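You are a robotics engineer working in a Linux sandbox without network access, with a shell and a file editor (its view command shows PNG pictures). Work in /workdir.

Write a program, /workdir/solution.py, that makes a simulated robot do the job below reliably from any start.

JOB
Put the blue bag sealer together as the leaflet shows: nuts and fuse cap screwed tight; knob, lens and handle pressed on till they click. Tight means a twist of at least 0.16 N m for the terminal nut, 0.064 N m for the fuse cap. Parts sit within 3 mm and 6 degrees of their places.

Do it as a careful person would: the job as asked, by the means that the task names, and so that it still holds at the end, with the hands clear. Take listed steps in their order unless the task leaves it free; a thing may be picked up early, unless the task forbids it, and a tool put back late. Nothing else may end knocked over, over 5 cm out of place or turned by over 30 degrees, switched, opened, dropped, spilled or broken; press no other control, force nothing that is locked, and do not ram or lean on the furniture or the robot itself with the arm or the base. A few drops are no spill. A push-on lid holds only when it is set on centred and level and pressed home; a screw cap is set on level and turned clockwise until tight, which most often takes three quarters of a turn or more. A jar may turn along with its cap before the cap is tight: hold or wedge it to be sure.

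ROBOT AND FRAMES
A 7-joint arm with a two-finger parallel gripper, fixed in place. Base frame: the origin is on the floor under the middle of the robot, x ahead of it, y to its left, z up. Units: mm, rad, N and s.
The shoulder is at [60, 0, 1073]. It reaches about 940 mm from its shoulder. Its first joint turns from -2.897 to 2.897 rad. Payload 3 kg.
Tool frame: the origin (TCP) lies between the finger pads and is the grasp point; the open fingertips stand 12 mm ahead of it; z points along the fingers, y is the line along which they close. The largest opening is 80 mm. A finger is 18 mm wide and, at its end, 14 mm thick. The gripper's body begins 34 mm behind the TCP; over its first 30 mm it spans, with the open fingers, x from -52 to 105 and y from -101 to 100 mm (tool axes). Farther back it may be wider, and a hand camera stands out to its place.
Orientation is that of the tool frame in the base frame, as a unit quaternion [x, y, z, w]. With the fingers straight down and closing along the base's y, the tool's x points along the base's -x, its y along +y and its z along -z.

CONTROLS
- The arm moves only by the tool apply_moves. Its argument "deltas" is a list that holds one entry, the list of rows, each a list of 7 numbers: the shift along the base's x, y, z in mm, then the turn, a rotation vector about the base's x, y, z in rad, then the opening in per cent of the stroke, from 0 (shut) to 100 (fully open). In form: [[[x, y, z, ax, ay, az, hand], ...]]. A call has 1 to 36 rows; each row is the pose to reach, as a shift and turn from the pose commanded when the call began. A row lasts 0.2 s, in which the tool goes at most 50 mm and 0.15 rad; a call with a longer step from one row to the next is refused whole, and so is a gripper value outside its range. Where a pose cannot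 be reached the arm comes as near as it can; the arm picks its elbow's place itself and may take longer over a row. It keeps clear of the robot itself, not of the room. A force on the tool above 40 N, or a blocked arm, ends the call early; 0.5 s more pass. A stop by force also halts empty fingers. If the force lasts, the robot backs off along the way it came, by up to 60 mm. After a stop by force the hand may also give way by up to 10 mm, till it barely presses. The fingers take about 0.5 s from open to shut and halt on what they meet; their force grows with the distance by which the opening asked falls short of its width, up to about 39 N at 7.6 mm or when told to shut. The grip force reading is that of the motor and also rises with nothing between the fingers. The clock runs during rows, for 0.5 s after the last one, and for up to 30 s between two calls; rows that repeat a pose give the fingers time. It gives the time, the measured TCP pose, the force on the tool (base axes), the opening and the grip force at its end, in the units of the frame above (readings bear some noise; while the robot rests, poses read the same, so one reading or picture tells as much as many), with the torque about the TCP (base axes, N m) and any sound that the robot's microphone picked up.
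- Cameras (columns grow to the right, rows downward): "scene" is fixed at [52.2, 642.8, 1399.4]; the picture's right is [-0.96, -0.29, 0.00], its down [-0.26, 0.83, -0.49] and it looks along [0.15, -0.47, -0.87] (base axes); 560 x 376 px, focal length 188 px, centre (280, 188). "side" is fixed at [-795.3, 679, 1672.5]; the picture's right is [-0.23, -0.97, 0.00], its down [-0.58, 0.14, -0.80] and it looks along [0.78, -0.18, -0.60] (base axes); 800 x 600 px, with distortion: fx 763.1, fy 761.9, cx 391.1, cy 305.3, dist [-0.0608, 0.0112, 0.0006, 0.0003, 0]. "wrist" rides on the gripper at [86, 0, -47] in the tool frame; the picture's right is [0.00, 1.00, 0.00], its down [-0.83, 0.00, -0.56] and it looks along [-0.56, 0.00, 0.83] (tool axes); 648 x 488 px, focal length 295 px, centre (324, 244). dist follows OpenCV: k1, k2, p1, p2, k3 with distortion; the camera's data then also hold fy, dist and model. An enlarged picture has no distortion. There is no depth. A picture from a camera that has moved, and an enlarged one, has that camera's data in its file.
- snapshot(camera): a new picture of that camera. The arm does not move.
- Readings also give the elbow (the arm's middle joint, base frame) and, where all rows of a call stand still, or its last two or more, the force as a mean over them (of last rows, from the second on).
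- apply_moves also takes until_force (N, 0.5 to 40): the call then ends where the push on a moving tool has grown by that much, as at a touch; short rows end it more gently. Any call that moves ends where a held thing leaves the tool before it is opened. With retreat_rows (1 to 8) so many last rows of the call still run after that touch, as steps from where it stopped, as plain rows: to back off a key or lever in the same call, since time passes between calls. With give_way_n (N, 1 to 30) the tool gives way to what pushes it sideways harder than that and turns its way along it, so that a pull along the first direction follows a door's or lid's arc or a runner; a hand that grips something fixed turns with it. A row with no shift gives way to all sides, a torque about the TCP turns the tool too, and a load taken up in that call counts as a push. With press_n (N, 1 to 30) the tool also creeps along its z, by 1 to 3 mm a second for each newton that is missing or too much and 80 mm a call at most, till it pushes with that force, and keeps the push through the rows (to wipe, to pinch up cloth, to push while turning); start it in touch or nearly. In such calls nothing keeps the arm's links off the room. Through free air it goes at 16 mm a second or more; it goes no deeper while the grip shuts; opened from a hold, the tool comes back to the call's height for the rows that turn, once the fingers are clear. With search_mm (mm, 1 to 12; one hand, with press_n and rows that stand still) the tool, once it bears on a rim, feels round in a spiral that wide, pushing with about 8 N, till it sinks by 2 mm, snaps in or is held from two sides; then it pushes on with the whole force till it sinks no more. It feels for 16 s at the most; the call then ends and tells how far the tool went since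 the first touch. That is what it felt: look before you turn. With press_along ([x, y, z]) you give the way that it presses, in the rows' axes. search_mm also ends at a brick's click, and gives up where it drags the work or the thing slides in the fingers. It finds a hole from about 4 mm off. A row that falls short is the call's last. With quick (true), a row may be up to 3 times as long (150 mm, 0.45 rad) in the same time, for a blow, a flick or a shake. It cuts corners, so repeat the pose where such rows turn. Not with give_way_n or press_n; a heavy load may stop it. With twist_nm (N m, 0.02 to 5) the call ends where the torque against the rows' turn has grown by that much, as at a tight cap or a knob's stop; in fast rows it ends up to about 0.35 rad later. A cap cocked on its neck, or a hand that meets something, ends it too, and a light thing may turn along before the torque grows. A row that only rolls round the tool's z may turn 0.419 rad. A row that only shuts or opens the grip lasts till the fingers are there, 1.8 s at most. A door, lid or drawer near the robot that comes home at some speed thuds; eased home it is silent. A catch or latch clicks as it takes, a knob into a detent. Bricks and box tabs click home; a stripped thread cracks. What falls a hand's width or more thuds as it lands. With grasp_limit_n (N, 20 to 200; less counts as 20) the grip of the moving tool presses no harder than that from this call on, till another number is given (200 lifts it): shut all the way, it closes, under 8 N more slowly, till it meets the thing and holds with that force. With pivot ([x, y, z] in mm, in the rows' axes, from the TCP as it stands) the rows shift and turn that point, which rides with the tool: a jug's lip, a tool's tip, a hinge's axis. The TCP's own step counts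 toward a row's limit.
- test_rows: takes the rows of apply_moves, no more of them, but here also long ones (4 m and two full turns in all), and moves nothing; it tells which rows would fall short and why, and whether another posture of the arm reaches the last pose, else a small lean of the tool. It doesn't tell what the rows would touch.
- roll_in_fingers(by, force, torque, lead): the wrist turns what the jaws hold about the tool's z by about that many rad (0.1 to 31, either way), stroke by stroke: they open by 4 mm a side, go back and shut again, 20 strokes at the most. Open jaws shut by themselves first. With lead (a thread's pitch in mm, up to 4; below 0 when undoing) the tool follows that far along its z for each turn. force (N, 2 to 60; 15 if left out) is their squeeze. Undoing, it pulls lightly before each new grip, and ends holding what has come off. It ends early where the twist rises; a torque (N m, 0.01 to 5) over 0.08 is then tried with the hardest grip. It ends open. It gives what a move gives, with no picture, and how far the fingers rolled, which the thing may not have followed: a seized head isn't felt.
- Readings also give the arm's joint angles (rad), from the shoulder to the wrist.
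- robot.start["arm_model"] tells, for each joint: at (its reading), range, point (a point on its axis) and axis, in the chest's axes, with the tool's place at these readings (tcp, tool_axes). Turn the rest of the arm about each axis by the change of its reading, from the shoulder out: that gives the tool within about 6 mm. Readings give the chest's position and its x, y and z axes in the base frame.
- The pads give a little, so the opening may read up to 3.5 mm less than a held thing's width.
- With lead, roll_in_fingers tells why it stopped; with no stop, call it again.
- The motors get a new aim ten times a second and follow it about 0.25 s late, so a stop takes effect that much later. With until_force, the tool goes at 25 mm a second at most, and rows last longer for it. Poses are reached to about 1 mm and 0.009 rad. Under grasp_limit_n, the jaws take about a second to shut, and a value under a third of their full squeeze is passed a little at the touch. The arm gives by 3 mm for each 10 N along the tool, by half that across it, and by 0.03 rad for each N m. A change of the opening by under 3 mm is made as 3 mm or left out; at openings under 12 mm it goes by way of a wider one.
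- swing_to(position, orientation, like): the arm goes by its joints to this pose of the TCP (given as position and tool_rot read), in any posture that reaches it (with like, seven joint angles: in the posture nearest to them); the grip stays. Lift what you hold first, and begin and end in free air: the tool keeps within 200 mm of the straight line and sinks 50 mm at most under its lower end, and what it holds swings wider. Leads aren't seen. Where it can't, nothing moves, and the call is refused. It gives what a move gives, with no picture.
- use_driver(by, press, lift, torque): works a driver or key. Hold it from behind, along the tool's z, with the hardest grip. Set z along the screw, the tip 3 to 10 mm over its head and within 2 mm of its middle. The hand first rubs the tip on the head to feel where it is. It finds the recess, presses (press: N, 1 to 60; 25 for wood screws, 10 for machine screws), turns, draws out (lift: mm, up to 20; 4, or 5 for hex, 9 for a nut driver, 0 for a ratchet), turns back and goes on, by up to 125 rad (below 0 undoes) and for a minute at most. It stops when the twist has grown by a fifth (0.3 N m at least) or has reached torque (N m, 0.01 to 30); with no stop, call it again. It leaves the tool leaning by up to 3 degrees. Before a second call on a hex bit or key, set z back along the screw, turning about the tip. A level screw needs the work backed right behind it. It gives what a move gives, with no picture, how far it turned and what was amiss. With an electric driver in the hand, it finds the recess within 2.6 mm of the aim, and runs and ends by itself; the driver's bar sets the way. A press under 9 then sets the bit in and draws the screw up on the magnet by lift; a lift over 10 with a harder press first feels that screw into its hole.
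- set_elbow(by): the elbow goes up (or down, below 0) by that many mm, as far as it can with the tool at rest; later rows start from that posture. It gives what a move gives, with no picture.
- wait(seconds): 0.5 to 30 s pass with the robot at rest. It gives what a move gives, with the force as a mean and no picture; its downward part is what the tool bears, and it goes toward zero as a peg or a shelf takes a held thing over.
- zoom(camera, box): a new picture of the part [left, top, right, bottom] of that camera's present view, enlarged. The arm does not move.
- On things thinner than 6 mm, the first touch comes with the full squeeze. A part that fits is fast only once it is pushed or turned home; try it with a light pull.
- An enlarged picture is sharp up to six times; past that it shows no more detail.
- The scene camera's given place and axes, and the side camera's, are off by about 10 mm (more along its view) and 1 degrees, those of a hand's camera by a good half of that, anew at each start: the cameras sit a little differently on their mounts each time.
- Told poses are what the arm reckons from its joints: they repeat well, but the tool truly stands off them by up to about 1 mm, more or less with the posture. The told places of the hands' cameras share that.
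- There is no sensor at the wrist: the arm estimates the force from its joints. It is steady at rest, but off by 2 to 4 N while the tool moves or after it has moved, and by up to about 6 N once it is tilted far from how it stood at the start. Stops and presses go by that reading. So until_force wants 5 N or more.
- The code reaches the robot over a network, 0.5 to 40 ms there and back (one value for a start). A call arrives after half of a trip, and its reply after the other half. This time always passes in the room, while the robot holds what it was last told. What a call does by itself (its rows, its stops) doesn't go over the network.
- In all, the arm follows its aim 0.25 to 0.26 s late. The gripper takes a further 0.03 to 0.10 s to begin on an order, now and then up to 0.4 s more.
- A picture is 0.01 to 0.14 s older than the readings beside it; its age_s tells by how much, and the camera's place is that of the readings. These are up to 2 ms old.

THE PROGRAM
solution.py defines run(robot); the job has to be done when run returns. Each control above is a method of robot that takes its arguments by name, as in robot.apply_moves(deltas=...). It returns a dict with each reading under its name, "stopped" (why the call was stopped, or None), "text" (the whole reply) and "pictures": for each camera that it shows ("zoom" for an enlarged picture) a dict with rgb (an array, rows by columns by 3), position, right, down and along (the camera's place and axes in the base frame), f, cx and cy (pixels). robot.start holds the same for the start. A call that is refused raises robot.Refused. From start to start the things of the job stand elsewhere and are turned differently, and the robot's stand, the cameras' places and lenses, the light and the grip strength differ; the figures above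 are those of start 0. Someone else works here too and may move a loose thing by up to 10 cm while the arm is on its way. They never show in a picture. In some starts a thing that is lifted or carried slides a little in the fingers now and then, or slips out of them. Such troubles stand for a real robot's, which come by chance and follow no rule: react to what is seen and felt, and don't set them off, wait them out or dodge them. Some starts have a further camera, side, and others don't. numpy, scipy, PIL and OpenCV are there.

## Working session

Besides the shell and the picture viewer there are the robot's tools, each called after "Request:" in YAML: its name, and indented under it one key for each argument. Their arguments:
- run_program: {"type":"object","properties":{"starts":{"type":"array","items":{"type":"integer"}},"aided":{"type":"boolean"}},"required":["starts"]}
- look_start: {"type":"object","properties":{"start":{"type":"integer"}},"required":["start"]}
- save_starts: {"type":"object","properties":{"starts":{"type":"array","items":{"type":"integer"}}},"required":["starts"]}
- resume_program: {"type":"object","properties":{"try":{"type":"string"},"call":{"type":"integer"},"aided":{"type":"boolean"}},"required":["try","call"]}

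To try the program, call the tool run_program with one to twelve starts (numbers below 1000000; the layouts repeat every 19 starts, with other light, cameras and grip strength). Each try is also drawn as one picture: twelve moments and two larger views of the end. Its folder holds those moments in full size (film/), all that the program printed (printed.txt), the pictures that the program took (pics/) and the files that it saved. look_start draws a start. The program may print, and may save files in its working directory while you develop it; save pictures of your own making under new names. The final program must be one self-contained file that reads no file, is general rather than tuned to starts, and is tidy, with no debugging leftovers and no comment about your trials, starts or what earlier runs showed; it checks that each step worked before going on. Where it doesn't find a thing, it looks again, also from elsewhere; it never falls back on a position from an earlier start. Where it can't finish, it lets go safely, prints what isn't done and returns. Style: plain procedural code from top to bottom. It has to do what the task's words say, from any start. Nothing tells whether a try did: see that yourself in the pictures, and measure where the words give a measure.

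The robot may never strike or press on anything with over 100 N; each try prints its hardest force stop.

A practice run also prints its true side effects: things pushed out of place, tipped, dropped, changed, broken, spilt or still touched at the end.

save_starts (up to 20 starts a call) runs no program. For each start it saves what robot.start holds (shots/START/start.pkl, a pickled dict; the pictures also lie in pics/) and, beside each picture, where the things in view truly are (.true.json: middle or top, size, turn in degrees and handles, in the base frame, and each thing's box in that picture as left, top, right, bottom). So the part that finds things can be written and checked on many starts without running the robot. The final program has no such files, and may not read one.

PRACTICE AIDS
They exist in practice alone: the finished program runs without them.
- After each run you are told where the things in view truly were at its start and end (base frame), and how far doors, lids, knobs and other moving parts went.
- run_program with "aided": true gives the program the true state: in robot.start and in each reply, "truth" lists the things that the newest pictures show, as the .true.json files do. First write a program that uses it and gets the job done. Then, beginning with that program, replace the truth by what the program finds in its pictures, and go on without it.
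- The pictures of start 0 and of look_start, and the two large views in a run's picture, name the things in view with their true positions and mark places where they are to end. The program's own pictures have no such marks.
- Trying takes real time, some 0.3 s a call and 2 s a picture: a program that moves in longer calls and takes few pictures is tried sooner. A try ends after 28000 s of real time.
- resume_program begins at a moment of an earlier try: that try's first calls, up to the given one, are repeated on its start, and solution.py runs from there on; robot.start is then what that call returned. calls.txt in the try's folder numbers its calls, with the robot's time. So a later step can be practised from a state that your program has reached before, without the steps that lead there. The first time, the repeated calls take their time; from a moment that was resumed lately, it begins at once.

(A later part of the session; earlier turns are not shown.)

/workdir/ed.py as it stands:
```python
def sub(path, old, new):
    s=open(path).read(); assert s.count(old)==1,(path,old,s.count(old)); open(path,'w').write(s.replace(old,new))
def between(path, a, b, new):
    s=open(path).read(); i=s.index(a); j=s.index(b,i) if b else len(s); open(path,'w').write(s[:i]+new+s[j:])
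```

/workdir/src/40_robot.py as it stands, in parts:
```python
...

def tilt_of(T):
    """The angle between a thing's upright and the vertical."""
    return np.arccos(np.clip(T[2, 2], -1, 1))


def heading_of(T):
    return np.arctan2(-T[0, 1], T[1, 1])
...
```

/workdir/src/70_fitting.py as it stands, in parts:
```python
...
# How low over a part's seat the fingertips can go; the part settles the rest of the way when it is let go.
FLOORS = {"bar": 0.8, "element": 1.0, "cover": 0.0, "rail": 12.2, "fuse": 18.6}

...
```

View /workdir/runs/042_start134/film.png

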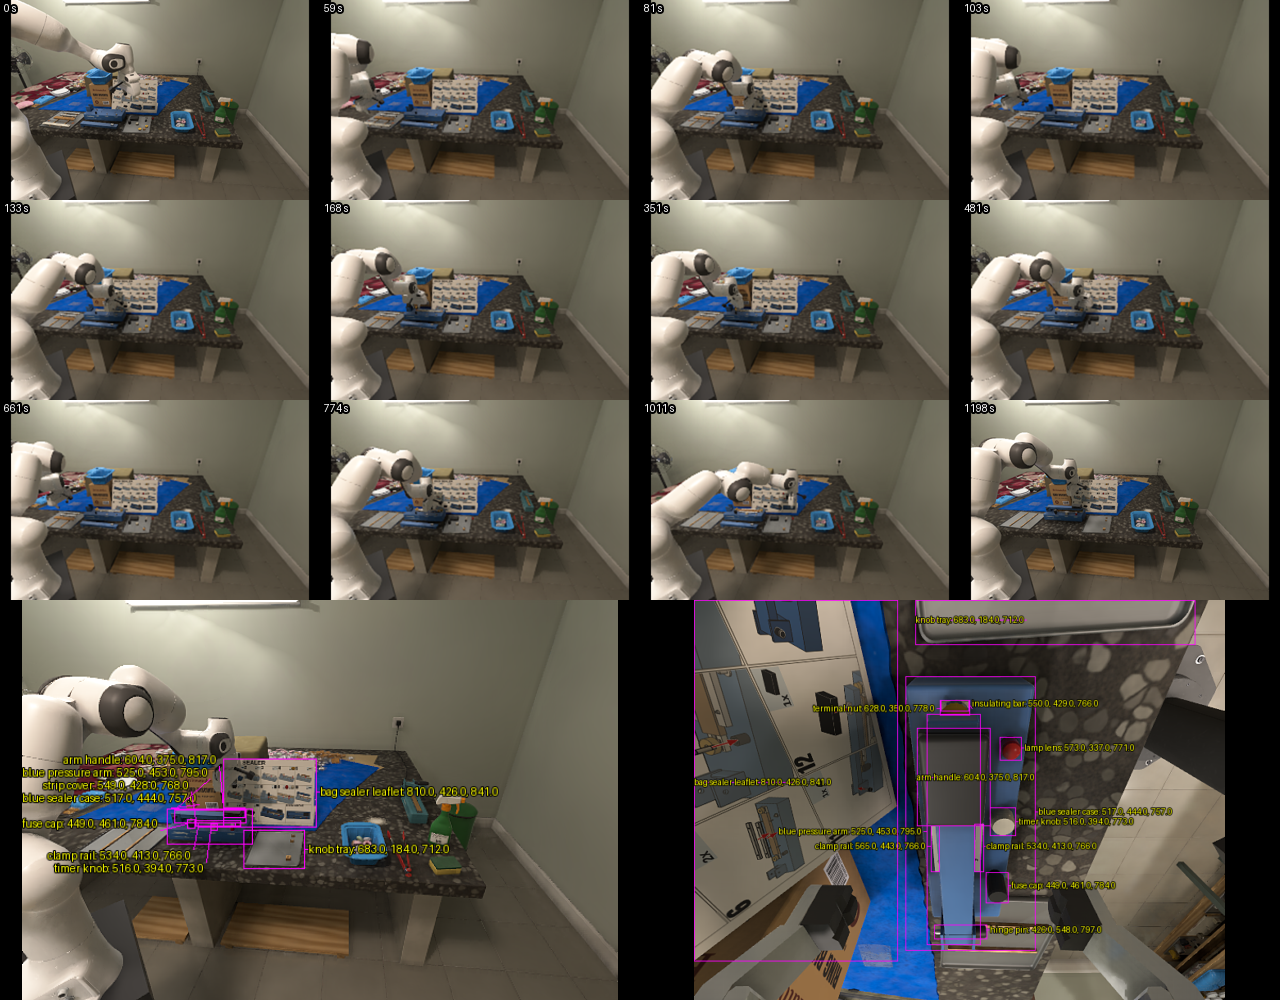

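```bash
cd /workdir && sed -n 28,56p runs/042_start134/dev.txt | cut -c1-260; echo ......; sed -n 300,325p runs/042_start137/dev.txt | cut -c1-260; echo .....; sed -n 48,70p runs/042_start140/dev.txt | cut -c1-260; sed -n 70,80p runs/042_start134/calls.txt | cut -c1-250
```

```text
## heating element
   choice [30.   0.   8.3] direct cost 2 lean/roll -0.00 -0.00 pitch -0.00 head 3.07 swing 0.0 gap 5.2 low 7.9 0.3s
   look#52 True 0.82 0.82 0.82 [-0.3 -0.1 -0. ] [0 0 1] at [-337.1 -110.1   11.7] [  0   1 -73]
   choice [30.   0.   8.3] direct cost 2 lean/roll -0.00 -0.00 pitch -0.00 head 3.07 swing 0.0 gap 5.2 low 7.9 0.7s
   look#54 True 0.81 0.81 0.78 [-0.  -0.   0.4] [0 0 0] at [-337.1 -110.1   12.2] [  0   1 -73]
  grip True w 4.8 force 37.5 at [-307.3 -111.8   20.1 heading 3.07 wrist 0.21
   held#59 True 0.87 0.87 [0.7 0.  0. ] [ 0 -7 -2] w 4.8
   transport True [ 63.2  12.  115.4] 4.9s
   held#65 True 0.93 0.90 [-0.  -0.   0.7] [0 5 1] w 4.8
   case#65 True 0.73 0.73 [-0.3  0.1  0.2] [0 0 1]
   held#67 True 0.91 0.91 [ 0.   0.  -0.3] [ 0 -1  0] w 4.8
   case#67 True 0.77 0.77 [ 0.  -0.1 -0. ] [0 0 1]
   held#69 True 0.90 0.90 [ 0.   0.  -0.2] [ 0 -2  0] w 4.8
   case#69 True 0.76 0.76 [-0.3  0.3 -0.2] [0 0 0]
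   held#71 True 0.92 0.89 [ 0.  -0.   0.2] [0 2 1] w 4.8
   case#71 True 0.77 0.77 [-0.1 -0.1 -0. ] [0 0 0]
   held#73 True 0.90 0.89 [ 0.   0.  -0.2] [ 0 -1 -1] w 4.8
   case#73 True 0.75 0.75 [ 0.4 -0.   0.3] [0 0 0]
   held#75 True 0.58 0.58 [1.4 0.1 1.5] [  0 -39   3] w 4.8
  set_on True [1.4 0.1 6. ]
  #76 apply {} [64.3 11.9 80.1] F [0.2, 0.7, 1.5] w 12.8 | stopped in row 1: the force on the tool passed its limit at 40 N (the readings are from after the stop); the commanded pose is now the measured one
   case#80 True 0.74 0.74 [ 0.1  0.2 -0.2] [ 0  0 -3]
   seat#80 1.3 0.74 0.74 0.70 0.70 [ 0.2 -0.3  0.7] [0 2 5]
  INSPECT element True 0.74 0.74 0.70 0.70 [ 0.2 -0.3  0.7] [0 2 5]
   TRUE heating element [35.9 11.6 68.6] yaw 0 tilt 0 [68. 69.]
== state 2 after call 80 t 140.9 real 254
## terminal nut by the hinge
   choice [ 0.   0.  15.5] direct cost 1 lean/roll -0.00 0.00 pitch -0.00 head 2.88 swing 0.0 gap 3.0 low 7.0 0.3s
   look#82 True 0.83 0.83 0.82 [-0.4  0.2  0. ] [0 0 0] at [ 332.6 -144.5    3.6] [-1  0  0]
......
   case#465 True 0.68 0.67 [-1.  -0.6 -0.5] [0 0 1]
   seat#465 0.7 0.68 0.67 0.84 0.84 [-0.4  0.1 -0.2] [ 5  0 -2]
  INSPECT arm True 0.68 0.67 0.84 0.84 [-0.4  0.1 -0.2] [ 5  0 -2]
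   TRUE blue pressure arm [ 0.8 12.5 93.6] yaw 0 tilt 0 [ 70. 116.]
== state 12 after call 465 t 1103.9 real 863
## hinge pin
  !! LOOK_FOR hinge pin
   case#475 True 0.66 0.66 [ 0.4 -0.  -0.3] [ 0  0 -1]
  spotted [('tray', (294, -89, 0, -0.02)), ('rack', (-337, -40, 0, -0.07)), ('stand', (352, -160, 4, -0.02)), ('pin', None), ('handle', (253, -26, 5, -0.02))]
   hunt [479, 481, 477] [-480 -130    0] 170 -> 0.41 [-478.5 -154.9   12.3] [-31  -1 -21] slant 0.03 13.7s
   hunt [481, 477, 479] [-240 -130    0] 170 -> 0.53 [-205.6 -161.9   13.1] [ -52  -52 1505] slant 0.07 21.4s
   hunt [475, 473, 471] [   0 -130    0] 170 -> 0.23 [-127.8  -60.3   58.5] [   80   -62 -1337] slant 0.09 20.3s
   hunt [469, 467, 473] [ 240 -130    0] 170 -> 0.78 [355.2 -62.8  16.5] [-17  -1 -36] slant 0.02 22.1s
   hunt [467, 469, 473] [ 480 -130    0] 170 -> 0.79 [355.2 -63.2  17.1] [-41  -1 -36] slant 0.04 13.3s
   hunt [479, 481, 477] [-480   80    0] 170 -> 0.40 [-602.4  120.9    5.6] [-115  -88 1282] slant 0.13 8.5s
   hunt [477, 481, 475] [-240   80    0] 170 -> 0.47 [-235.5   73.5   13.2] [ 141  163 1724] slant 0.19 10.6s
   hunt [471, 475, 473] [ 0 80  0] 170 -> 0.29 [-77.8 -64.1  58.4] [   1   -2 1261] slant 0.00 9.1s
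   hunt [469, 471, 467] [240  80   0] 170 -> 0.41 [200.7  24.8   8.4] [    1     2 -1569] slant 0.00 8.2s
   hunt [467, 469, 473] [480  80   0] 170 -> 0.79 [355.2 -63.1  16.9] [-38  -1 -36] slant 0.04 6.0s
   hunt [483, 485, 487] [356.3 -34.   15.9] 13 -> 0.74 [355.9 -64.1  19. ] [ -4  -2 -35] slant 0.01 4.7s
  found [355.9 -64.1  19. ] [ -4  -2 -35]
   TRUE hinge pin [356.6 -36.1  19.5] yaw -2 tilt 90 [ 8. 28.]
   choice [-0.  -3.6  3. ] direct cost 3 lean/roll -0.08 0.00 pitch -0.07 head 1.54 swing 0.0 gap 5.9 low 8.8 0.0s
   look#489 True 0.62 0.62 0.46 0.62 [ 0.  -0.1  0. ] [0 0 0] at [355.9 -64.3  19. ] [ -4  -2 -36]
   choice [-0.  -3.6  3. ] direct cost 3 lean/roll -0.08 0.00 pitch -0.07 head 1.54 swing 0.0 gap 5.9 low 8.8 0.0s
   look#491 True 0.60 0.60 0.52 0.62 [ 0.2  0.5 -1.1] [0 0 8] at [356.1 -63.8  17.9] [ -4  -2 -27]
.....
   choice [ 0.   0.  15.5] direct cost 0 lean/roll -0.00 0.00 pitch -0.00 head 1.83 swing 0.0 gap 4.4 low 7.2 0.8s
   look#77 True 0.90 0.90 0.90 [ 0.1  0.3 -0. ] [0 0 0] at [ 352.9 -169.6    3.7] [-1  0  0]
   choice [ 0.   0.  15.5] direct cost 0 lean/roll -0.00 0.00 pitch -0.00 head 1.83 swing 0.0 gap 4.4 low 7.2 1.1s
   look#79 False 0.45 0.45 0.00 [0. 0. 0.] [0 0 0] at [ 352.9 -169.6    3.7] [-1  0  0]
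  grip False w 79.5 force 0.1 at [ 352.9 -169.1   63.7 heading 1.83 wrist -0.04
  !! LOOK_FOR terminal nut by the hinge
   hunt [81, 83, 85] [ 352.9 -169.6    0. ] 70 -> 0.42 [ 294.  -162.9   15.3] [0 0 0] slant 0.00 13.8s
   hunt [87, 89, 91] [ 294.  -162.9   21.8] 14 -> 0.23 [ 291.3 -161.5   29.8] [3142    0    0] slant 3.14 4.8s
   hunt [81, 83, 85] [ 352.9 -169.6    0. ] 170 -> 0.91 [409.6 -99.2   3.6] [0 0 0] slant 0.00 8.1s
   hunt [93, 95, 97] [409.6 -99.2  10.1] 14 -> 0.88 [409.2 -99.3   3.5] [0 0 0] slant 0.00 3.5s
  found [409.2 -99.3   3.5] [0 0 0]
   TRUE terminal nut [ 289.6 -156.8    9.7] yaw 2 tilt 0 [ 4. 17.]
   TRUE terminal nut [ 408.4 -100.2    9.5] yaw 221 tilt 0 [ 4. 17.]
   choice [ 0.   0.  15.5] direct cost 0 lean/roll -0.00 0.00 pitch -0.00 head 2.09 swing 0.0 gap 4.1 low 7.0 0.2s
   look#99 True 0.91 0.91 0.91 [0.3 0.1 0. ] [0 0 0] at [409.5 -99.3   3.5] [0 0 0]
   choice [ 0.   0.  15.5] direct cost 0 lean/roll -0.00 0.00 pitch -0.00 head 2.09 swing 0.0 gap 4.1 low 7.0 0.2s
   look#101 True 0.91 0.91 0.97 [-0.2 -0.2  0.4] [0 0 0] at [409.3 -99.5   3.9] [0 0 0]
  grip True w 21.5 force 33.5 at [409.6 -99.6  19.2 heading 2.10 wrist 0.25
   held#106 True 0.97 0.92 [-0.1 -0.1  0.1] [0 0 0] w 21.5
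   transport True [-75.1  11.6 111.5] 5.3s
   held#113 True 0.82 0.83 [-0.4  0.   0.1] [0 4 0] w 21.5
   case#113 True 0.69 0.69 [-0.3 -0.2  0.2] [ 0  0 -1]
   held#115 True 0.84 0.85 [ 0.1 -0.  -0. ] [0 2 0] w 21.5
70 128.9 s apply_moves
71 128.9 s snapshot
72 130.3 s apply_moves
73 130.3 s snapshot
74 132.6 s apply_moves
75 132.6 s snapshot
76 133.5 s apply_moves
77 135.6 s apply_moves
78 137.0 s apply_moves
79 140.9 s apply_moves
80 140.9 s snapshot
```

```bash
cd /workdir && cat src/10_geometry.py src/20_edges.py src/32_calib.py
```

```text
import cv2
import numpy as np
from scipy.optimize import least_squares
from scipy.spatial.transform import Rotation


# ---------------------------------------------------------------- poses (4 x 4 matrices, mm and rad)

UP = np.array([0.0, 0.0, 1.0])


def pose(shift=(0, 0, 0), turn=(0, 0, 0)):
    T = np.eye(4)
    T[:3, :3] = Rotation.from_rotvec(turn).as_matrix()
    T[:3, 3] = shift
    return T


def level_pose(place, yaw):
    return pose(place, (0, 0, yaw))


def inverse(T):
    return np.linalg.inv(T)


def apply(T, points):
    return np.asarray(points, float) @ T[:3, :3].T + T[:3, 3]


def yaw_of(T):
    return np.arctan2(T[1, 0], T[0, 0])


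def turn_of(T):
    return Rotation.from_matrix(T[:3, :3]).as_rotvec()


def wrap(angle):
    return (angle + np.pi) % (2 * np.pi) - np.pi


def unit(vectors):
    return vectors / np.maximum(np.linalg.norm(vectors, axis=-1, keepdims=True), 1e-9)


def grid_of(*axes):
    return np.array(np.meshgrid(*axes)).reshape(len(axes), -1).T



# ---------------------------------------------------------------- outlines of shapes
# A shape is a list of edges ("line", "ring", "flank") and of solids that hide edges ("box", "rod").

def line(a, b):
    return [("line", np.array(a, float), np.array(b, float))]


def ring(centre, radius, axis=2):
    return [("ring", np.array(centre, float), radius, axis)]


def solid_box(low, high):
    return [("box", np.array(low, float), np.array(high, float))]


def solid_rod(foot, radius, length, axis=2):
    return [("rod", np.array(foot, float), radius, length, axis)]


def flank(foot, radius, length, axis=2):
    foot = np.array(foot, float)
    return [("flank", foot, foot + length * np.eye(3)[axis], radius)]


def rod(foot, radius, length, axis=2, bevel=(0, 0)):
    """A cylinder whose top is bevelled by (width, height)."""
    top = np.array(foot, float) + length * np.eye(3)[axis]
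    shape = flank(foot, radius, length - bevel[1], axis) + solid_rod(foot, radius, length - bevel[1], axis)
    shape += ring(foot, radius, axis) + ring(top - bevel[1] * np.eye(3)[axis], radius, axis)
    if bevel[1]:
        shape += ring(top, radius - bevel[0], axis) + solid_rod(foot, radius - bevel[0], length, axis)
    return shape


def block(low, high, fillet=0.0):
    """A box, with sharp or rounded edges."""
    low, high = np.array(low, float) + fillet, np.array(high, float) - fillet
    shape = [] if fillet else solid_box(low, high)
    for axis in range(3):
        if fillet:
            shape += solid_box(low - fillet * np.eye(3)[axis], high + fillet * np.eye(3)[axis])
        for first in (low, high):
            for second in (low, high):
                a = low.copy()
                a[(axis + 1) % 3], a[(axis + 2) % 3] = first[(axis + 1) % 3], second[(axis + 2) % 3]
                length = high[axis] - low[axis]
                shape += flank(a, fillet, length, axis) if fillet else line(a, a + length * np.eye(3)[axis])
    return shape


def outline(shape, eye, step):
    """Points on the edges as seen from the eye, their directions and the number of their edge."""
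    points, ways, owners = [], [], []
    for number, (kind, start, *rest) in enumerate(shape):
        if kind == "ring":
            radius, axis = rest
            count = max(12, int(2 * np.pi * radius / step))
            angle = (np.arange(count) + 0.5) * 2 * np.pi / count
            a, b = np.eye(3)[(axis + 1) % 3], np.eye(3)[(axis + 2) % 3]
            P = start + radius * (np.outer(np.cos(angle), a) + np.outer(np.sin(angle), b))
            D = np.outer(-np.sin(angle), a) + np.outer(np.cos(angle), b)
        elif kind in ("line", "flank"):
            span = rest[0] - start
            count = int(np.clip(np.linalg.norm(span) / step, 2, 50))
            P = start + np.outer((np.arange(count) + 0.5) / count, span)
            way = unit(span)
            if kind == "flank":
                toward = eye - start - way * ((eye - start) @ way)
                sine = min(rest[1] / np.linalg.norm(toward), 0.99)
                ahead, aside = unit(toward) * sine, np.cross(way, unit(toward)) * np.sqrt(1 - sine ** 2)
                P = np.vstack([P + rest[1] * (ahead + aside), P + rest[1] * (ahead - aside)])
            D = np.tile(way, (len(P), 1))
        else:
            continue
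        points.append(P)
        ways.append(D)
        owners.append(np.full(len(P), number))
    return np.vstack(points), np.vstack(ways), np.concatenate(owners)


def surface_points(shape, step=3.0):
    """Points all over the solids of the shape."""
    clouds = []
    for kind, start, *rest in shape:
        if kind not in ("box", "rod"):
            continue
        across = np.arange(3) != rest[2] if kind == "rod" else np.zeros(3, bool)
        low, high = start - rest[0] * across, start + np.where(across, *rest[:2]) if kind == "rod" else rest[0]
        points = grid_of(*(np.linspace(a, b, 2 + int((b - a) / step)) for a, b in zip(low, high)))
        points = points[((points == low) | (points == high)).any(axis=1)]
        outward = (points - start) * across
        excess = np.maximum(np.linalg.norm(outward, axis=1, keepdims=True) - rest[0], 0)
        clouds.append(points - excess * unit(outward))
    points = np.vstack(clouds)
    return points[np.unique(np.round(points / 2), axis=0, return_index=True)[1]]


def hidden(shape, points, eye, margin):
    """Which points have a solid of the shape, grown by the margin, between them and the eye."""
    rays = eye - points
    rays = np.where(np.abs(rays) < 1e-9, 1e-9, rays)
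    covered = np.zeros(len(points), bool)
    for kind, start, *rest in shape:
        if kind == "box":
            a, b = (start - margin - points) / rays, (rest[0] + margin - points) / rays
            near, far = np.minimum(a, b).max(axis=1), np.maximum(a, b).min(axis=1)
        elif kind == "rod":
            radius, length, axis = rest
            across = [(axis + 1) % 3, (axis + 2) % 3]
            offset, ray = (points - start)[:, across], rays[:, across]
            square, mixed = (ray ** 2).sum(axis=1), (offset * ray).sum(axis=1)
            root = np.sqrt(np.maximum(mixed ** 2 - square * ((offset ** 2).sum(axis=1) - (radius + margin) ** 2), 0))
            a = (start[axis] - margin - points[:, axis]) / rays[:, axis]
            b = (start[axis] + length + margin - points[:, axis]) / rays[:, axis]
            near = np.maximum((-mixed - root) / square, np.minimum(a, b))
            far = np.minimum((-mixed + root) / square, np.maximum(a, b))
        else:
            continue
        covered |= (far > np.maximum(near, 0)) & (near < 1)
    return covered


# ---------------------------------------------------------------- fitting a shape to pictures
# A view holds a picture ("rgb", with "tones" for edges and "colours"), its lens ("f", "centre"), the camera's
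# pose ("camera") and the shapes that may stand in the way ("screens": pairs of shape and pose).

def tones_of(rgb):
    red, green, blue = cv2.split(cv2.GaussianBlur(rgb.astype(np.float32), (0, 0), 0.8))
    return cv2.merge([(red + 2 * green + blue) / 4, 0.8 * (red - green), 0.7 * (blue - green)])


def colours_of(rgb):
    red, green, blue = cv2.split(np.log(cv2.GaussianBlur(rgb.astype(np.float32), (0, 0), 1.0) + 4))
    colours = cv2.merge([green, red - green, blue - green])
    tint = np.linalg.norm(colours[::4, ::4, 1:], axis=2)
    return colours - np.median(colours[::4, ::4][tint <= max(0.3, np.percentile(tint, 10))], axis=0)


def project(view, points):
    local = apply(inverse(view["camera"]), points)
    depth = np.maximum(local[..., 2:], 1.0)
    return local[..., :2] / depth * view["f"] + view["centre"]


def in_picture(view, pixels, border=4):
    height, width = view["rgb"].shape[:2]
    return ((pixels > border) & (pixels < (width - 1 - border, height - 1 - border))).all(axis=-1)


def sample(image, pixels):
    pixels = np.asarray(pixels, np.float32)
    values = cv2.remap(image, pixels.reshape(len(pixels), -1, 2), None, cv2.INTER_LINEAR,
                       borderMode=cv2.BORDER_REPLICATE)
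    return values.reshape(pixels.shape[:-1] + image.shape[2:])


def seen_edges(view, shape, T, step, screens=()):
    """The shape's visible edge points (in its own frame), their pixels, and the edges' normals there."""
    eye = view["camera"][:3, 3]
    own_eye = apply(inverse(T), eye)
    points, ways, owners = outline(shape, own_eye, step)
    placed = apply(T, points)
    pixels = project(view, placed)
    along = project(view, apply(T, points + 0.1 * ways)) - pixels
    scale = view["f"] / np.linalg.norm(placed - eye, axis=1)
    keep = in_picture(view, pixels) & (np.linalg.norm(along, axis=1) > 0.02 * scale)
    keep &= ~hidden(shape, points, own_eye, -0.12)
    for other, place in list(view["screens"]) + list(screens):
        back = inverse(place)
        keep &= ~hidden(other, apply(back, placed), apply(back, eye), 0.0)
    along = unit(along[keep])
    return {"view": view, "points": points[keep], "pixels": pixels[keep], "owners": owners[keep],
            "normals": np.c_[-along[:, 1], along[:, 0]], "scale": scale[keep]}


def contrast_across(edges, reach):
    """The picture's contrast at whole-pixel offsets of -reach to reach across each edge point."""
    normals = edges["normals"][:, None, None, :]
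    offsets = np.arange(-reach - 1, reach + 2)[None, :, None, None]
    sideways = np.array([-2.0, -1.0, 0.0, 1.0, 2.0])[None, None, :, None] * normals[..., ::-1] * (1, -1)
    profile = sample(edges["view"]["tones"], edges["pixels"][:, None, None, :] + offsets * normals + sideways)
    profile = profile.mean(axis=2)
    return np.linalg.norm(profile[:, 2:] - profile[:, :-2], axis=2) / 2


def edge_candidates(edges, reach):
    """The three most marked edges across each point: their offsets in pixels and their weights."""
    contrast = contrast_across(edges, reach + 1)
    before, middle, after = contrast[:, :-2], contrast[:, 1:-1], contrast[:, 2:]
    floor = np.maximum(1.5, 0.2 * middle.max(axis=1, keepdims=True))
    strength = np.where((middle >= before) & (middle > after) & (middle > floor), middle, 0)
    offsets = np.arange(-reach, reach + 1) + 0.5 * (after - before) / np.maximum(2 * middle - before - after, 1e-6)
    best = np.argsort(-strength, axis=1)[:, :3]
    strength = np.take_along_axis(strength, best, axis=1)
    return np.take_along_axis(offsets, best, axis=1), strength ** 2 / (strength ** 2 + 16.0)


def edge_motion(edges, T):
    """Pixels that each edge point moves across its edge per mm and rad of the shape's own motion."""
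    motion = []
    for change in np.diag([0.1, 0.1, 0.1, 1e-3, 1e-3, 1e-3]):
        moved = project(edges["view"], apply(T @ pose(change[:3], change[3:]), edges["points"]))
        motion.append(((moved - edges["pixels"]) * edges["normals"]).sum(axis=1) / change.sum())
    return np.array(motion).T


def fit(shape, start, views, freedom, reach=2.0, step=1.5, screens=(), ends=0.0):
    """Moves the shape onto the edges in the views. Freedom is the expected error of the start pose
    along and about the shape's own axes, reach the distance in mm over which edges attract it.
    Returns the pose and the share of the outline that lies on an edge, in which the edges across
    the shape's x axis count more by the weight "ends"."""
    T, share = start, 0.0
    stiffness = 1 / np.maximum(np.array(freedom, float), 1e-6) ** 2
    for width in np.geomspace(reach, 0.25, 5):
        found = []
        for view in views:
            edges = seen_edges(view, shape, T, step, screens)
            if len(edges["points"]):
                spread = np.maximum(width * edges["scale"], 1.0)
                found.append((*edge_candidates(edges, int(1.5 * np.median(spread)) + 2), edge_motion(edges, T),
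                              spread, np.hypot(0.6, 0.15 * edges["scale"])))
        if not found:
            return start, 0.0
        offsets, strength, motion, spread, noise = (np.concatenate(part) for part in zip(*found))
        gone = inverse(start) @ T
        gone, change = np.r_[gone[:3, 3], turn_of(gone)], np.zeros(6)
        for _ in range(6):
            gap = offsets - (motion @ change)[:, None]
            weight = strength * np.exp(-(gap / spread[:, None]) ** 2)
            weight /= (weight.sum(axis=1, keepdims=True) + 0.2) * (4 * noise[:, None] ** 2)
            change = np.linalg.solve(motion.T @ (motion * weight.sum(axis=1)[:, None]) + np.diag(stiffness),
                                     motion.T @ (weight * offsets).sum(axis=1) - stiffness * gone)
        T = T @ pose(change[:3], change[3:])
        across = motion[:, 0] ** 2 / np.maximum((motion[:, :3] ** 2).sum(axis=1), 1e-9)
        share = float(np.average((strength * (np.abs(gap) < 1.5 * noise[:, None])).max(axis=1), weights=1 + ends * across))
    return T, share


def fit_near_or_far(shape, near, far, view, freedom, screens, step=1.5):
    """Fits the shape from the pose that is expected and from another one, which has to do clearly better."""
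    fits = [fit(shape, start, [view], freedom, step=step, screens=screens) for start in (near, far)]
    return fits[1] if fits[1][1] > max(fits[0][1] + 0.08, 0.45) else fits[0]


def edge_field(tones, spread):
    """How clearly edges run, and which way (as a doubled angle), within about so many pixels of each pixel."""
    tones = cv2.GaussianBlur(tones, (0, 0), 0.5 + 0.25 * spread)
    dx, dy = (cv2.Sobel(tones, cv2.CV_32F, *order, scale=(1 + 0.4 * spread) / 8) for order in ((1, 0), (0, 1)))
    xx, yy, xy = (cv2.GaussianBlur(product.sum(axis=2), (0, 0), 0.6 * spread) for product in (dx * dx, dy * dy, dx * dy))
    return np.dstack([xx - yy, 2 * xy]) / (xx + yy + 12.0)[..., None]


def scan(shape, start, views, span, cell, turns=((0, 0, 0),), screens=(), frame=None):
    """Tries the shape on a grid of shifts up to span, for each of the turns, and returns the best pose.
    Shifts and turns are along and about the frame's axes, or else the shape's own."""
    frame = start if frame is None else frame
    axes = [np.arange(-np.ceil(half / cell), np.ceil(half / cell) + 1) * cell for half in span]
    shifts = grid_of(*axes) @ frame[:3, :3].T
    fields, best = {}, (-np.inf, start)
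    for turn in turns:
        T, score = frame @ pose(turn=turn) @ inverse(frame) @ start, np.zeros(len(shifts))
        for number, view in enumerate(views):
            edges = seen_edges(view, shape, T, 1.5, screens)
            if len(edges["points"]) < 8:
                continue
            if number not in fields:
                fields[number] = edge_field(view["tones"], max(1.0, 0.6 * cell * np.median(edges["scale"])))
            some = slice(None, None, 1 + len(edges["points"]) // 250)
            across, along = edges["normals"][some].T
            pixels = project(view, apply(T, edges["points"][some])[:, None] + shifts)
            field = sample(fields[number], pixels) * in_picture(view, pixels)[..., None]
            score += (field[..., 0].T @ (across ** 2 - along ** 2) + field[..., 1].T @ (2 * across * along)) / len(across)
        if score.max() > best[0]:
            best = (score.max(), pose(shifts[score.argmax()]) @ T)
    return best[1]

# ---------------------------------------------------------------- the counter's height and the camera's mount

def plan_view(view, frame, low, high, cell, layer="rgb"):
    """The picture redrawn as seen square on to the frame's x-y plane, and where it has anything to show."""
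    x, y = np.meshgrid(np.arange(low[0], high[0], cell), np.arange(low[1], high[1], cell))
    points = apply(frame, np.dstack([x, y, np.zeros_like(x)]))
    pixels = project(view, points)
    shown = in_picture(view, pixels) & (apply(inverse(view["camera"]), points)[..., 2] > 20)
    shown &= sample(view["free"], pixels) > 254
    return sample(view[layer], pixels), shown


def texture_of(rgb):
    grey = np.log(cv2.cvtColor(rgb, cv2.COLOR_RGB2GRAY).astype(np.float32) + 8)
    grey = cv2.GaussianBlur(grey, (0, 0), 0.8) - cv2.GaussianBlur(grey, (0, 0), 12)
    return np.clip(128 + 200 * grey, 0, 255).astype(np.uint8)


def rays_through(view, pixels):
    local = np.c_[(np.asarray(pixels) - view["centre"]) / view["f"], np.ones(len(pixels))]
    return unit(local @ view["camera"][:3, :3].T)


def matched_points(first, second):
    """The places of the marks that both views show."""
    finder = cv2.SIFT_create(3000, contrastThreshold=0.02)
    (keys_a, marks_a), (keys_b, marks_b) = (finder.detectAndCompute(texture_of(view["rgb"]), view["free"])
                                            for view in (first, second))
    if min(len(keys_a), len(keys_b)) < 10:
        return np.zeros((0, 3))
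    pairs = [a for a, b in cv2.BFMatcher().knnMatch(marks_a, marks_b, k=2) if a.distance < 0.75 * b.distance]
    rays_a = rays_through(first, np.reshape([keys_a[pair.queryIdx].pt for pair in pairs], (-1, 2)))
    rays_b = rays_through(second, np.reshape([keys_b[pair.trainIdx].pt for pair in pairs], (-1, 2)))
    base, across = second["camera"][:3, 3] - first["camera"][:3, 3], np.cross(rays_a, rays_b)
    depth = (np.cross(base, rays_b) * across).sum(axis=1) / np.maximum((across ** 2).sum(axis=1), 1e-9)
    sound = (np.abs(unit(across) @ base) < 3) & (depth > 150) & (depth < 750)
    return first["camera"][:3, 3] + depth[sound, None] * rays_a[sound]


def counter_height(points):
    """The height, well above the floor, at which most of the points lie."""
    heights = points[points[:, 2] > 300, 2]
    if len(heights) < 20:
        return None
    commonest = heights[np.argmax((np.abs(heights[:, None] - heights) < 8).sum(axis=1))]
    return float(np.median(heights[np.abs(heights - commonest) < 12]))


def backdrop_points(marks):
    """Points all over the leaflet that leans behind the case and the things beside it, from marks in the case's frame."""
    x, y, z = marks[((marks > (0, 70, 20)) & (marks < (430, 350, 300))).all(axis=1)].T
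    usual = np.array([80.0, 0.0, 0.58])
    plane = least_squares(lambda p: np.r_[p[0] + p[1] * x + p[2] * z - y, (p - usual) * (0.01, 20, 20)],
                          usual, loss="soft_l1", f_scale=2.0).x
    x, z = grid_of(np.arange(0, 450, 8), np.arange(24, 260, 4)).T
    return np.vstack([np.c_[x, plane[0] + plane[1] * x + plane[2] * z, z],
                      grid_of(np.arange(-200, 0, 8), [160], np.arange(0, 220, 8)),
                      grid_of(np.arange(-220, 0, 8), [135], [230, 250])])


def counter_matches(views, frame, low, high):
    """Marks on the counter that two views share: the views' numbers and the rays in each camera's frame."""
    plans = [plan_view(view, frame, low, high, 1.0) for view in views]
    plans = [(texture_of(rgb), cv2.erode(shown.astype(np.uint8), np.ones((25, 25)))) for rgb, shown in plans]
    matches = []
    for i, (image_a, shown_a) in enumerate(plans):
        for j, (image_b, shown_b) in enumerate(plans[:i]):
            here = cv2.goodFeaturesToTrack(cv2.GaussianBlur(image_a, (0, 0), 1.5), 1000, 0.004, 10,
                                           mask=shown_a & shown_b, blockSize=9)
            if here is None:
                continue
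            there = cv2.calcOpticalFlowPyrLK(image_a, image_b, here, None, winSize=(25, 25), maxLevel=2)[0]
            back = cv2.calcOpticalFlowPyrLK(image_b, image_a, there, None, winSize=(25, 25), maxLevel=2)[0]
            for a, b, c in zip(here[:, 0], there[:, 0], back[:, 0]):
                if np.linalg.norm(c - a) > 0.3 or np.linalg.norm(b - a) > 40:
                    continue
                patches = cv2.getRectSubPix(image_a, (25, 25), a), cv2.getRectSubPix(image_b, (25, 25), b)
                if cv2.matchTemplate(*patches, cv2.TM_CCOEFF_NORMED)[0, 0] > 0.85:
                    rays = [apply(inverse(views[k]["camera"]) @ frame, (*(spot + low), 0)) for k, spot in ((i, a), (j, b))]
                    matches.append([i, j, *rays[0], *rays[1]])
    return np.array(matches).reshape(-1, 8)


def mount_by_fingers(views, told_mount):
    """The camera's place on the hand, from where it sees the open fingers."""
    views = [dict(view, camera=told_mount, screens=[]) for view in views]
    pads = scan(pad_edges(STROKE), np.eye(4), views, (24, 18, 24), 1.5)
    pads, share = fit(pad_edges(STROKE), pads, views, (3, 3, 3, 0.02, 0.02, 0.02), reach=1.5, step=0.7)
    return inverse(pads) @ told_mount if share > 0.5 else told_mount


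def mount_by_counter(views, matches, mount, height):
    """Turns the mount about the TCP and shifts the counter until the views agree on the counter's marks."""
    tools = np.array([view["tool"] for view in views])

    def misfit(values):
        cameras = tools @ pose(turn=values[:3] / 1000) @ mount
        spots = []
        for numbers, rays in ((matches[:, 0], matches[:, 2:5]), (matches[:, 1], matches[:, 5:])):
            chosen = cameras[numbers.astype(int)]
            rays = np.einsum("nij,nj->ni", chosen[:, :3, :3], rays)
            spots.append(chosen[:, :2, 3] + rays[:, :2] * ((values[3] - chosen[:, 2, 3]) / rays[:, 2])[:, None])
        return np.r_[(spots[0] - spots[1]).ravel(), values[:3] / 10]

    values = np.array([0, 0, 0, height])
    for scale in (4.0, 1.5, 0.5):
        values = least_squares(misfit, values, loss="cauchy", f_scale=scale).x
    return pose(turn=values[:3] / 1000) @ mount, values[3]
```

```bash
cd /workdir && cat dev/skip.py dev/drop.py drops.py; grep -c . runs/04[12]_start*/dev.txt | head -30; grep -l 'left the tool\|slipped\|leaves' runs/04[12]_start*/dev.txt; nproc
```

```text
def run(robot):
    job=new_job(robot); groups=[0,0,0,0,0,0,0,1,1,2,3,4,4,4]; dead=set()
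    try:
        survey(job)
        for g,part in zip(groups,job['parts']):
            if g in dead: continue
            try: fit_part(job,part)
            except Trouble as t:
                say('TROUBLE',t); print('TROUBLE',t); dead.add(g)
                if job['held'] is not None: give_up_hold(job,part)
        if job["parts"][-1]["done"]: centre_arm(job)
        clear_away(job); say('END',[p['label'] for p in job['parts'] if not p['done']],'real',int(time.time()-DEV['t0']))
    except Exception: say(traceback.format_exc())
    finally: dump()

# forced drops: opens the fingers part way along the first carry of a part
DEV.update(calls=2200,limit=3300,dropped=[],rng=None)
DROP_P=dict(bar=.5,element=.8,nut=.3,cover=.8,rail=.4,fuse=.7,cap=.7,knob=.7,lens=.7,arm=.7,pin=.7,handle=.7)
_transport=transport; _follow=follow
def transport(job,part,target):
    global follow
    if DEV['rng'] is None: DEV['rng']=np.random.default_rng(int(abs(job['mount'][:3,3]).sum()*1e4))
    if part['label'] in DEV['dropped'] or not part['direct']: return _transport(job,part,target)
    DEV['dropped'].append(part['label']); frac=DEV['rng'].uniform(.1,.95)
    if DEV['rng'].uniform()>DROP_P[part['name']]: return _transport(job,part,target)
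    def cut(job,poses,**k):
        n=max(1,int(frac*(len(poses)-2)))
        if not _follow(job,poses[:n],**k): return False
        job['opening']=min(100,(job['width']+14)/.8); _follow(job,poses[n:n+2])
        set_opening(job,0); say('  !! DROP',part['label'],'at',apply(inverse(job['case']),tool_pose(job)[:3,3]),'call',DEV['n']); save_state(job,'d%d'%len(DEV['dropped'])); return False
    follow=cut
    try: return _transport(job,part,target)
    finally: follow=_follow
import sys,re,glob
# usage: drops.py RUN -> one short story per part that had trouble
for d in sorted(glob.glob('/workdir/runs/%s_start*'%sys.argv[1]),key=lambda d:int(d.split('start')[-1])):
    L=open(d+'/dev.txt').read().split('\n'); print('=====',d.split('/')[-1]); parts=[]
    for l in L:
        if l.startswith('## '): parts.append([l[3:]])
        elif parts: parts[-1].append(l)
    for P in parts:
        if not any('!! DROP' in l or 'left the' in l or 'TROUBLE' in l or 'guard' in l for l in P): continue
        s=[]; want=False
        for l in P:
            l=re.sub(r'\s+',' ',l).strip()
            if '!! DROP' in l: s.append('DROP@'+re.search(r'\[(.*)\]',l)[1].strip())
            elif 'left the' in l: s.append('SLIP')
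            elif l.startswith('found'): s.append('found'+re.sub(r'(\d)\.\d*',r'\1',l[5:])); want=True
            elif l.startswith('TRUE') and want: s.append('(T'+re.sub(r'(\d)\.\d*',r'\1',l[l.index('[')-1:])+')')
            elif l.startswith('grip '): s.append('g+' if 'True' in l[:10] else 'g-'); want=False
            elif 'SET_DOWN' in l: s.append('down%s'%re.search(r'slant (\S+)',l)[1])
            elif 'SHOVE' in l: s.append('shove'+('+' if 'True' in l else '-'))
            elif 'look#' in l and 'False' in l: s.append('gone')
            elif l.startswith('set_on'): s.append('on+' if 'True' in l else 'on-')
            elif l.startswith('INSPECT'): s.append('I+' if 'True' in l else 'I-'); want=False
            elif 'TROUBLE' in l or 'guard' in l: s.append('**'+l[-22:])
            elif l.startswith('choice'): want=False
        print(' ',P[0][:14],'|',' '.join(s)[:int(sys.argv[2]) if len(sys.argv)>2 else 420])
runs/041_start120/dev.txt:377
runs/041_start121/dev.txt:334
runs/041_start122/dev.txt:344
runs/041_start123/dev.txt:376
runs/041_start124/dev.txt:354
runs/041_start125/dev.txt:325
runs/041_start126/dev.txt:360
runs/041_start127/dev.txt:365
runs/041_start128/dev.txt:373
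runs/041_start129/dev.txt:80
runs/041_start130/dev.txt:343
runs/041_start133/dev.txt:416
runs/042_start129/dev.txt:353
runs/042_start134/dev.txt:345
runs/042_start135/dev.txt:346
runs/042_start136/dev.txt:334
runs/042_start137/dev.txt:360
runs/042_start138/dev.txt:355
runs/042_start139/dev.txt:344
runs/042_start140/dev.txt:369
runs/042_start141/dev.txt:365
runs/042_start142/dev.txt:346
runs/042_start143/dev.txt:329
runs/042_start144/dev.txt:344
runs/041_start120/dev.txt
2
```

```bash
cd /workdir && cat > /tmp/e2.py <<'EOF'
from ed import *
sub("src/70_fitting.py", '"element": 1.0, "cover"', '"element": 1.5, "cover"')
sub("src/10_geometry.py", "import cv2\n", '''"""Puts the blue bag sealer together in the leaflet's order.

The hand camera finds the case and the parts by fitting their outlines to its pictures. Each part is gripped, lined up
over its seat by sight, felt into place, screwed or pressed home where that is called for, and then checked.
"""
import cv2
''')
EOF
./py /tmp/e2.py
cat > build.sh <<'EOF'
#!/bin/bash
# usage: build.sh [dev files]  -> solution.py
cd /workdir
python3 - "$@" <<'PY'
import sys,glob
parts=[open(f).read().strip('\n') for f in sorted(glob.glob('src/*.py'))+sys.argv[1:]]
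open('solution.py','w').write('\n\n\n'.join(parts)+'\n')
PY
python3 -m py_compile solution.py
EOF
./build.sh && cat > /tmp/unused.py <<'EOF'
import ast,re,collections
s=open('/workdir/solution.py').read(); t=ast.parse(s)
names=[]
for n in t.body:
    if isinstance(n,(ast.FunctionDef,ast.ClassDef)): names.append(n.name)
    elif isinstance(n,ast.Assign):
        for x in ast.walk(n.targets[0]):
            if isinstance(x,ast.Name): names.append(x.id)
loads=collections.Counter(x.id for x in ast.walk(t) if isinstance(x,ast.Name) and isinstance(x.ctx,ast.Load))
print('unused',[n for n in names if not loads[n]])
print('dups',[n for n,c in collections.Counter(names).items() if c>1])
import builtins
for f in [n for n in t.body if isinstance(n,ast.FunctionDef)]:
    st={x.id for x in ast.walk(f) if isinstance(x,ast.Name) and isinstance(x.ctx,ast.Store)}|{a.arg for x in ast.walk(f) if isinstance(x,ast.arguments) for a in x.args+([x.vararg] if x.vararg else [])+([x.kwarg] if x.kwarg else [])}|{x.name for x in ast.walk(f) if isinstance(x,(ast.FunctionDef,ast.ExceptHandler)) and x is not f}
    ld={x.id for x in ast.walk(f) if isinstance(x,ast.Name) and isinstance(x.ctx,ast.Load)}
    u=[x for x in st-ld if x and x!='_']
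    if u: print(f.name,'unused locals',u)
    und=[x for x in ld-st if x not in names and not hasattr(builtins,x) and x not in('np','cv2','Rotation','least_squares')]
    if und: print(f.name,'undefined',und)
print('lines',s.count('\n'),'longest',max(map(len,s.split('\n'))),'over120',sum(len(l)>120 for l in s.split('\n')),'over130',sum(len(l)>130 for l in s.split('\n')))
EOF
python3 /tmp/unused.py; grep -n 'open(\|pickle\|truth\|DEV' solution.py
```

```text
unused ['tilt_of', 'run']
dups []
move undefined ['turn_pace', 'pace']
lines 2167 longest 139 over120 48 over130 4
```

```bash
cd /workdir && grep -ln tilt_of dev/*.py *.py | head; cat > /tmp/e3.py <<'EOF'
from ed import *
sub("src/40_robot.py", '''def tilt_of(T):
    """The angle between a thing's upright and the vertical."""
    return np.arccos(np.clip(T[2, 2], -1, 1))


''', '')
EOF
./py /tmp/e3.py && ./build.sh && python3 /tmp/unused.py && cp solution.py /workdir/keep_clean_0620.txt
```

```text
solution.py
unused ['run']
dups []
move undefined ['pace', 'turn_pace']
lines 2162 longest 139 over120 48 over130 4
```

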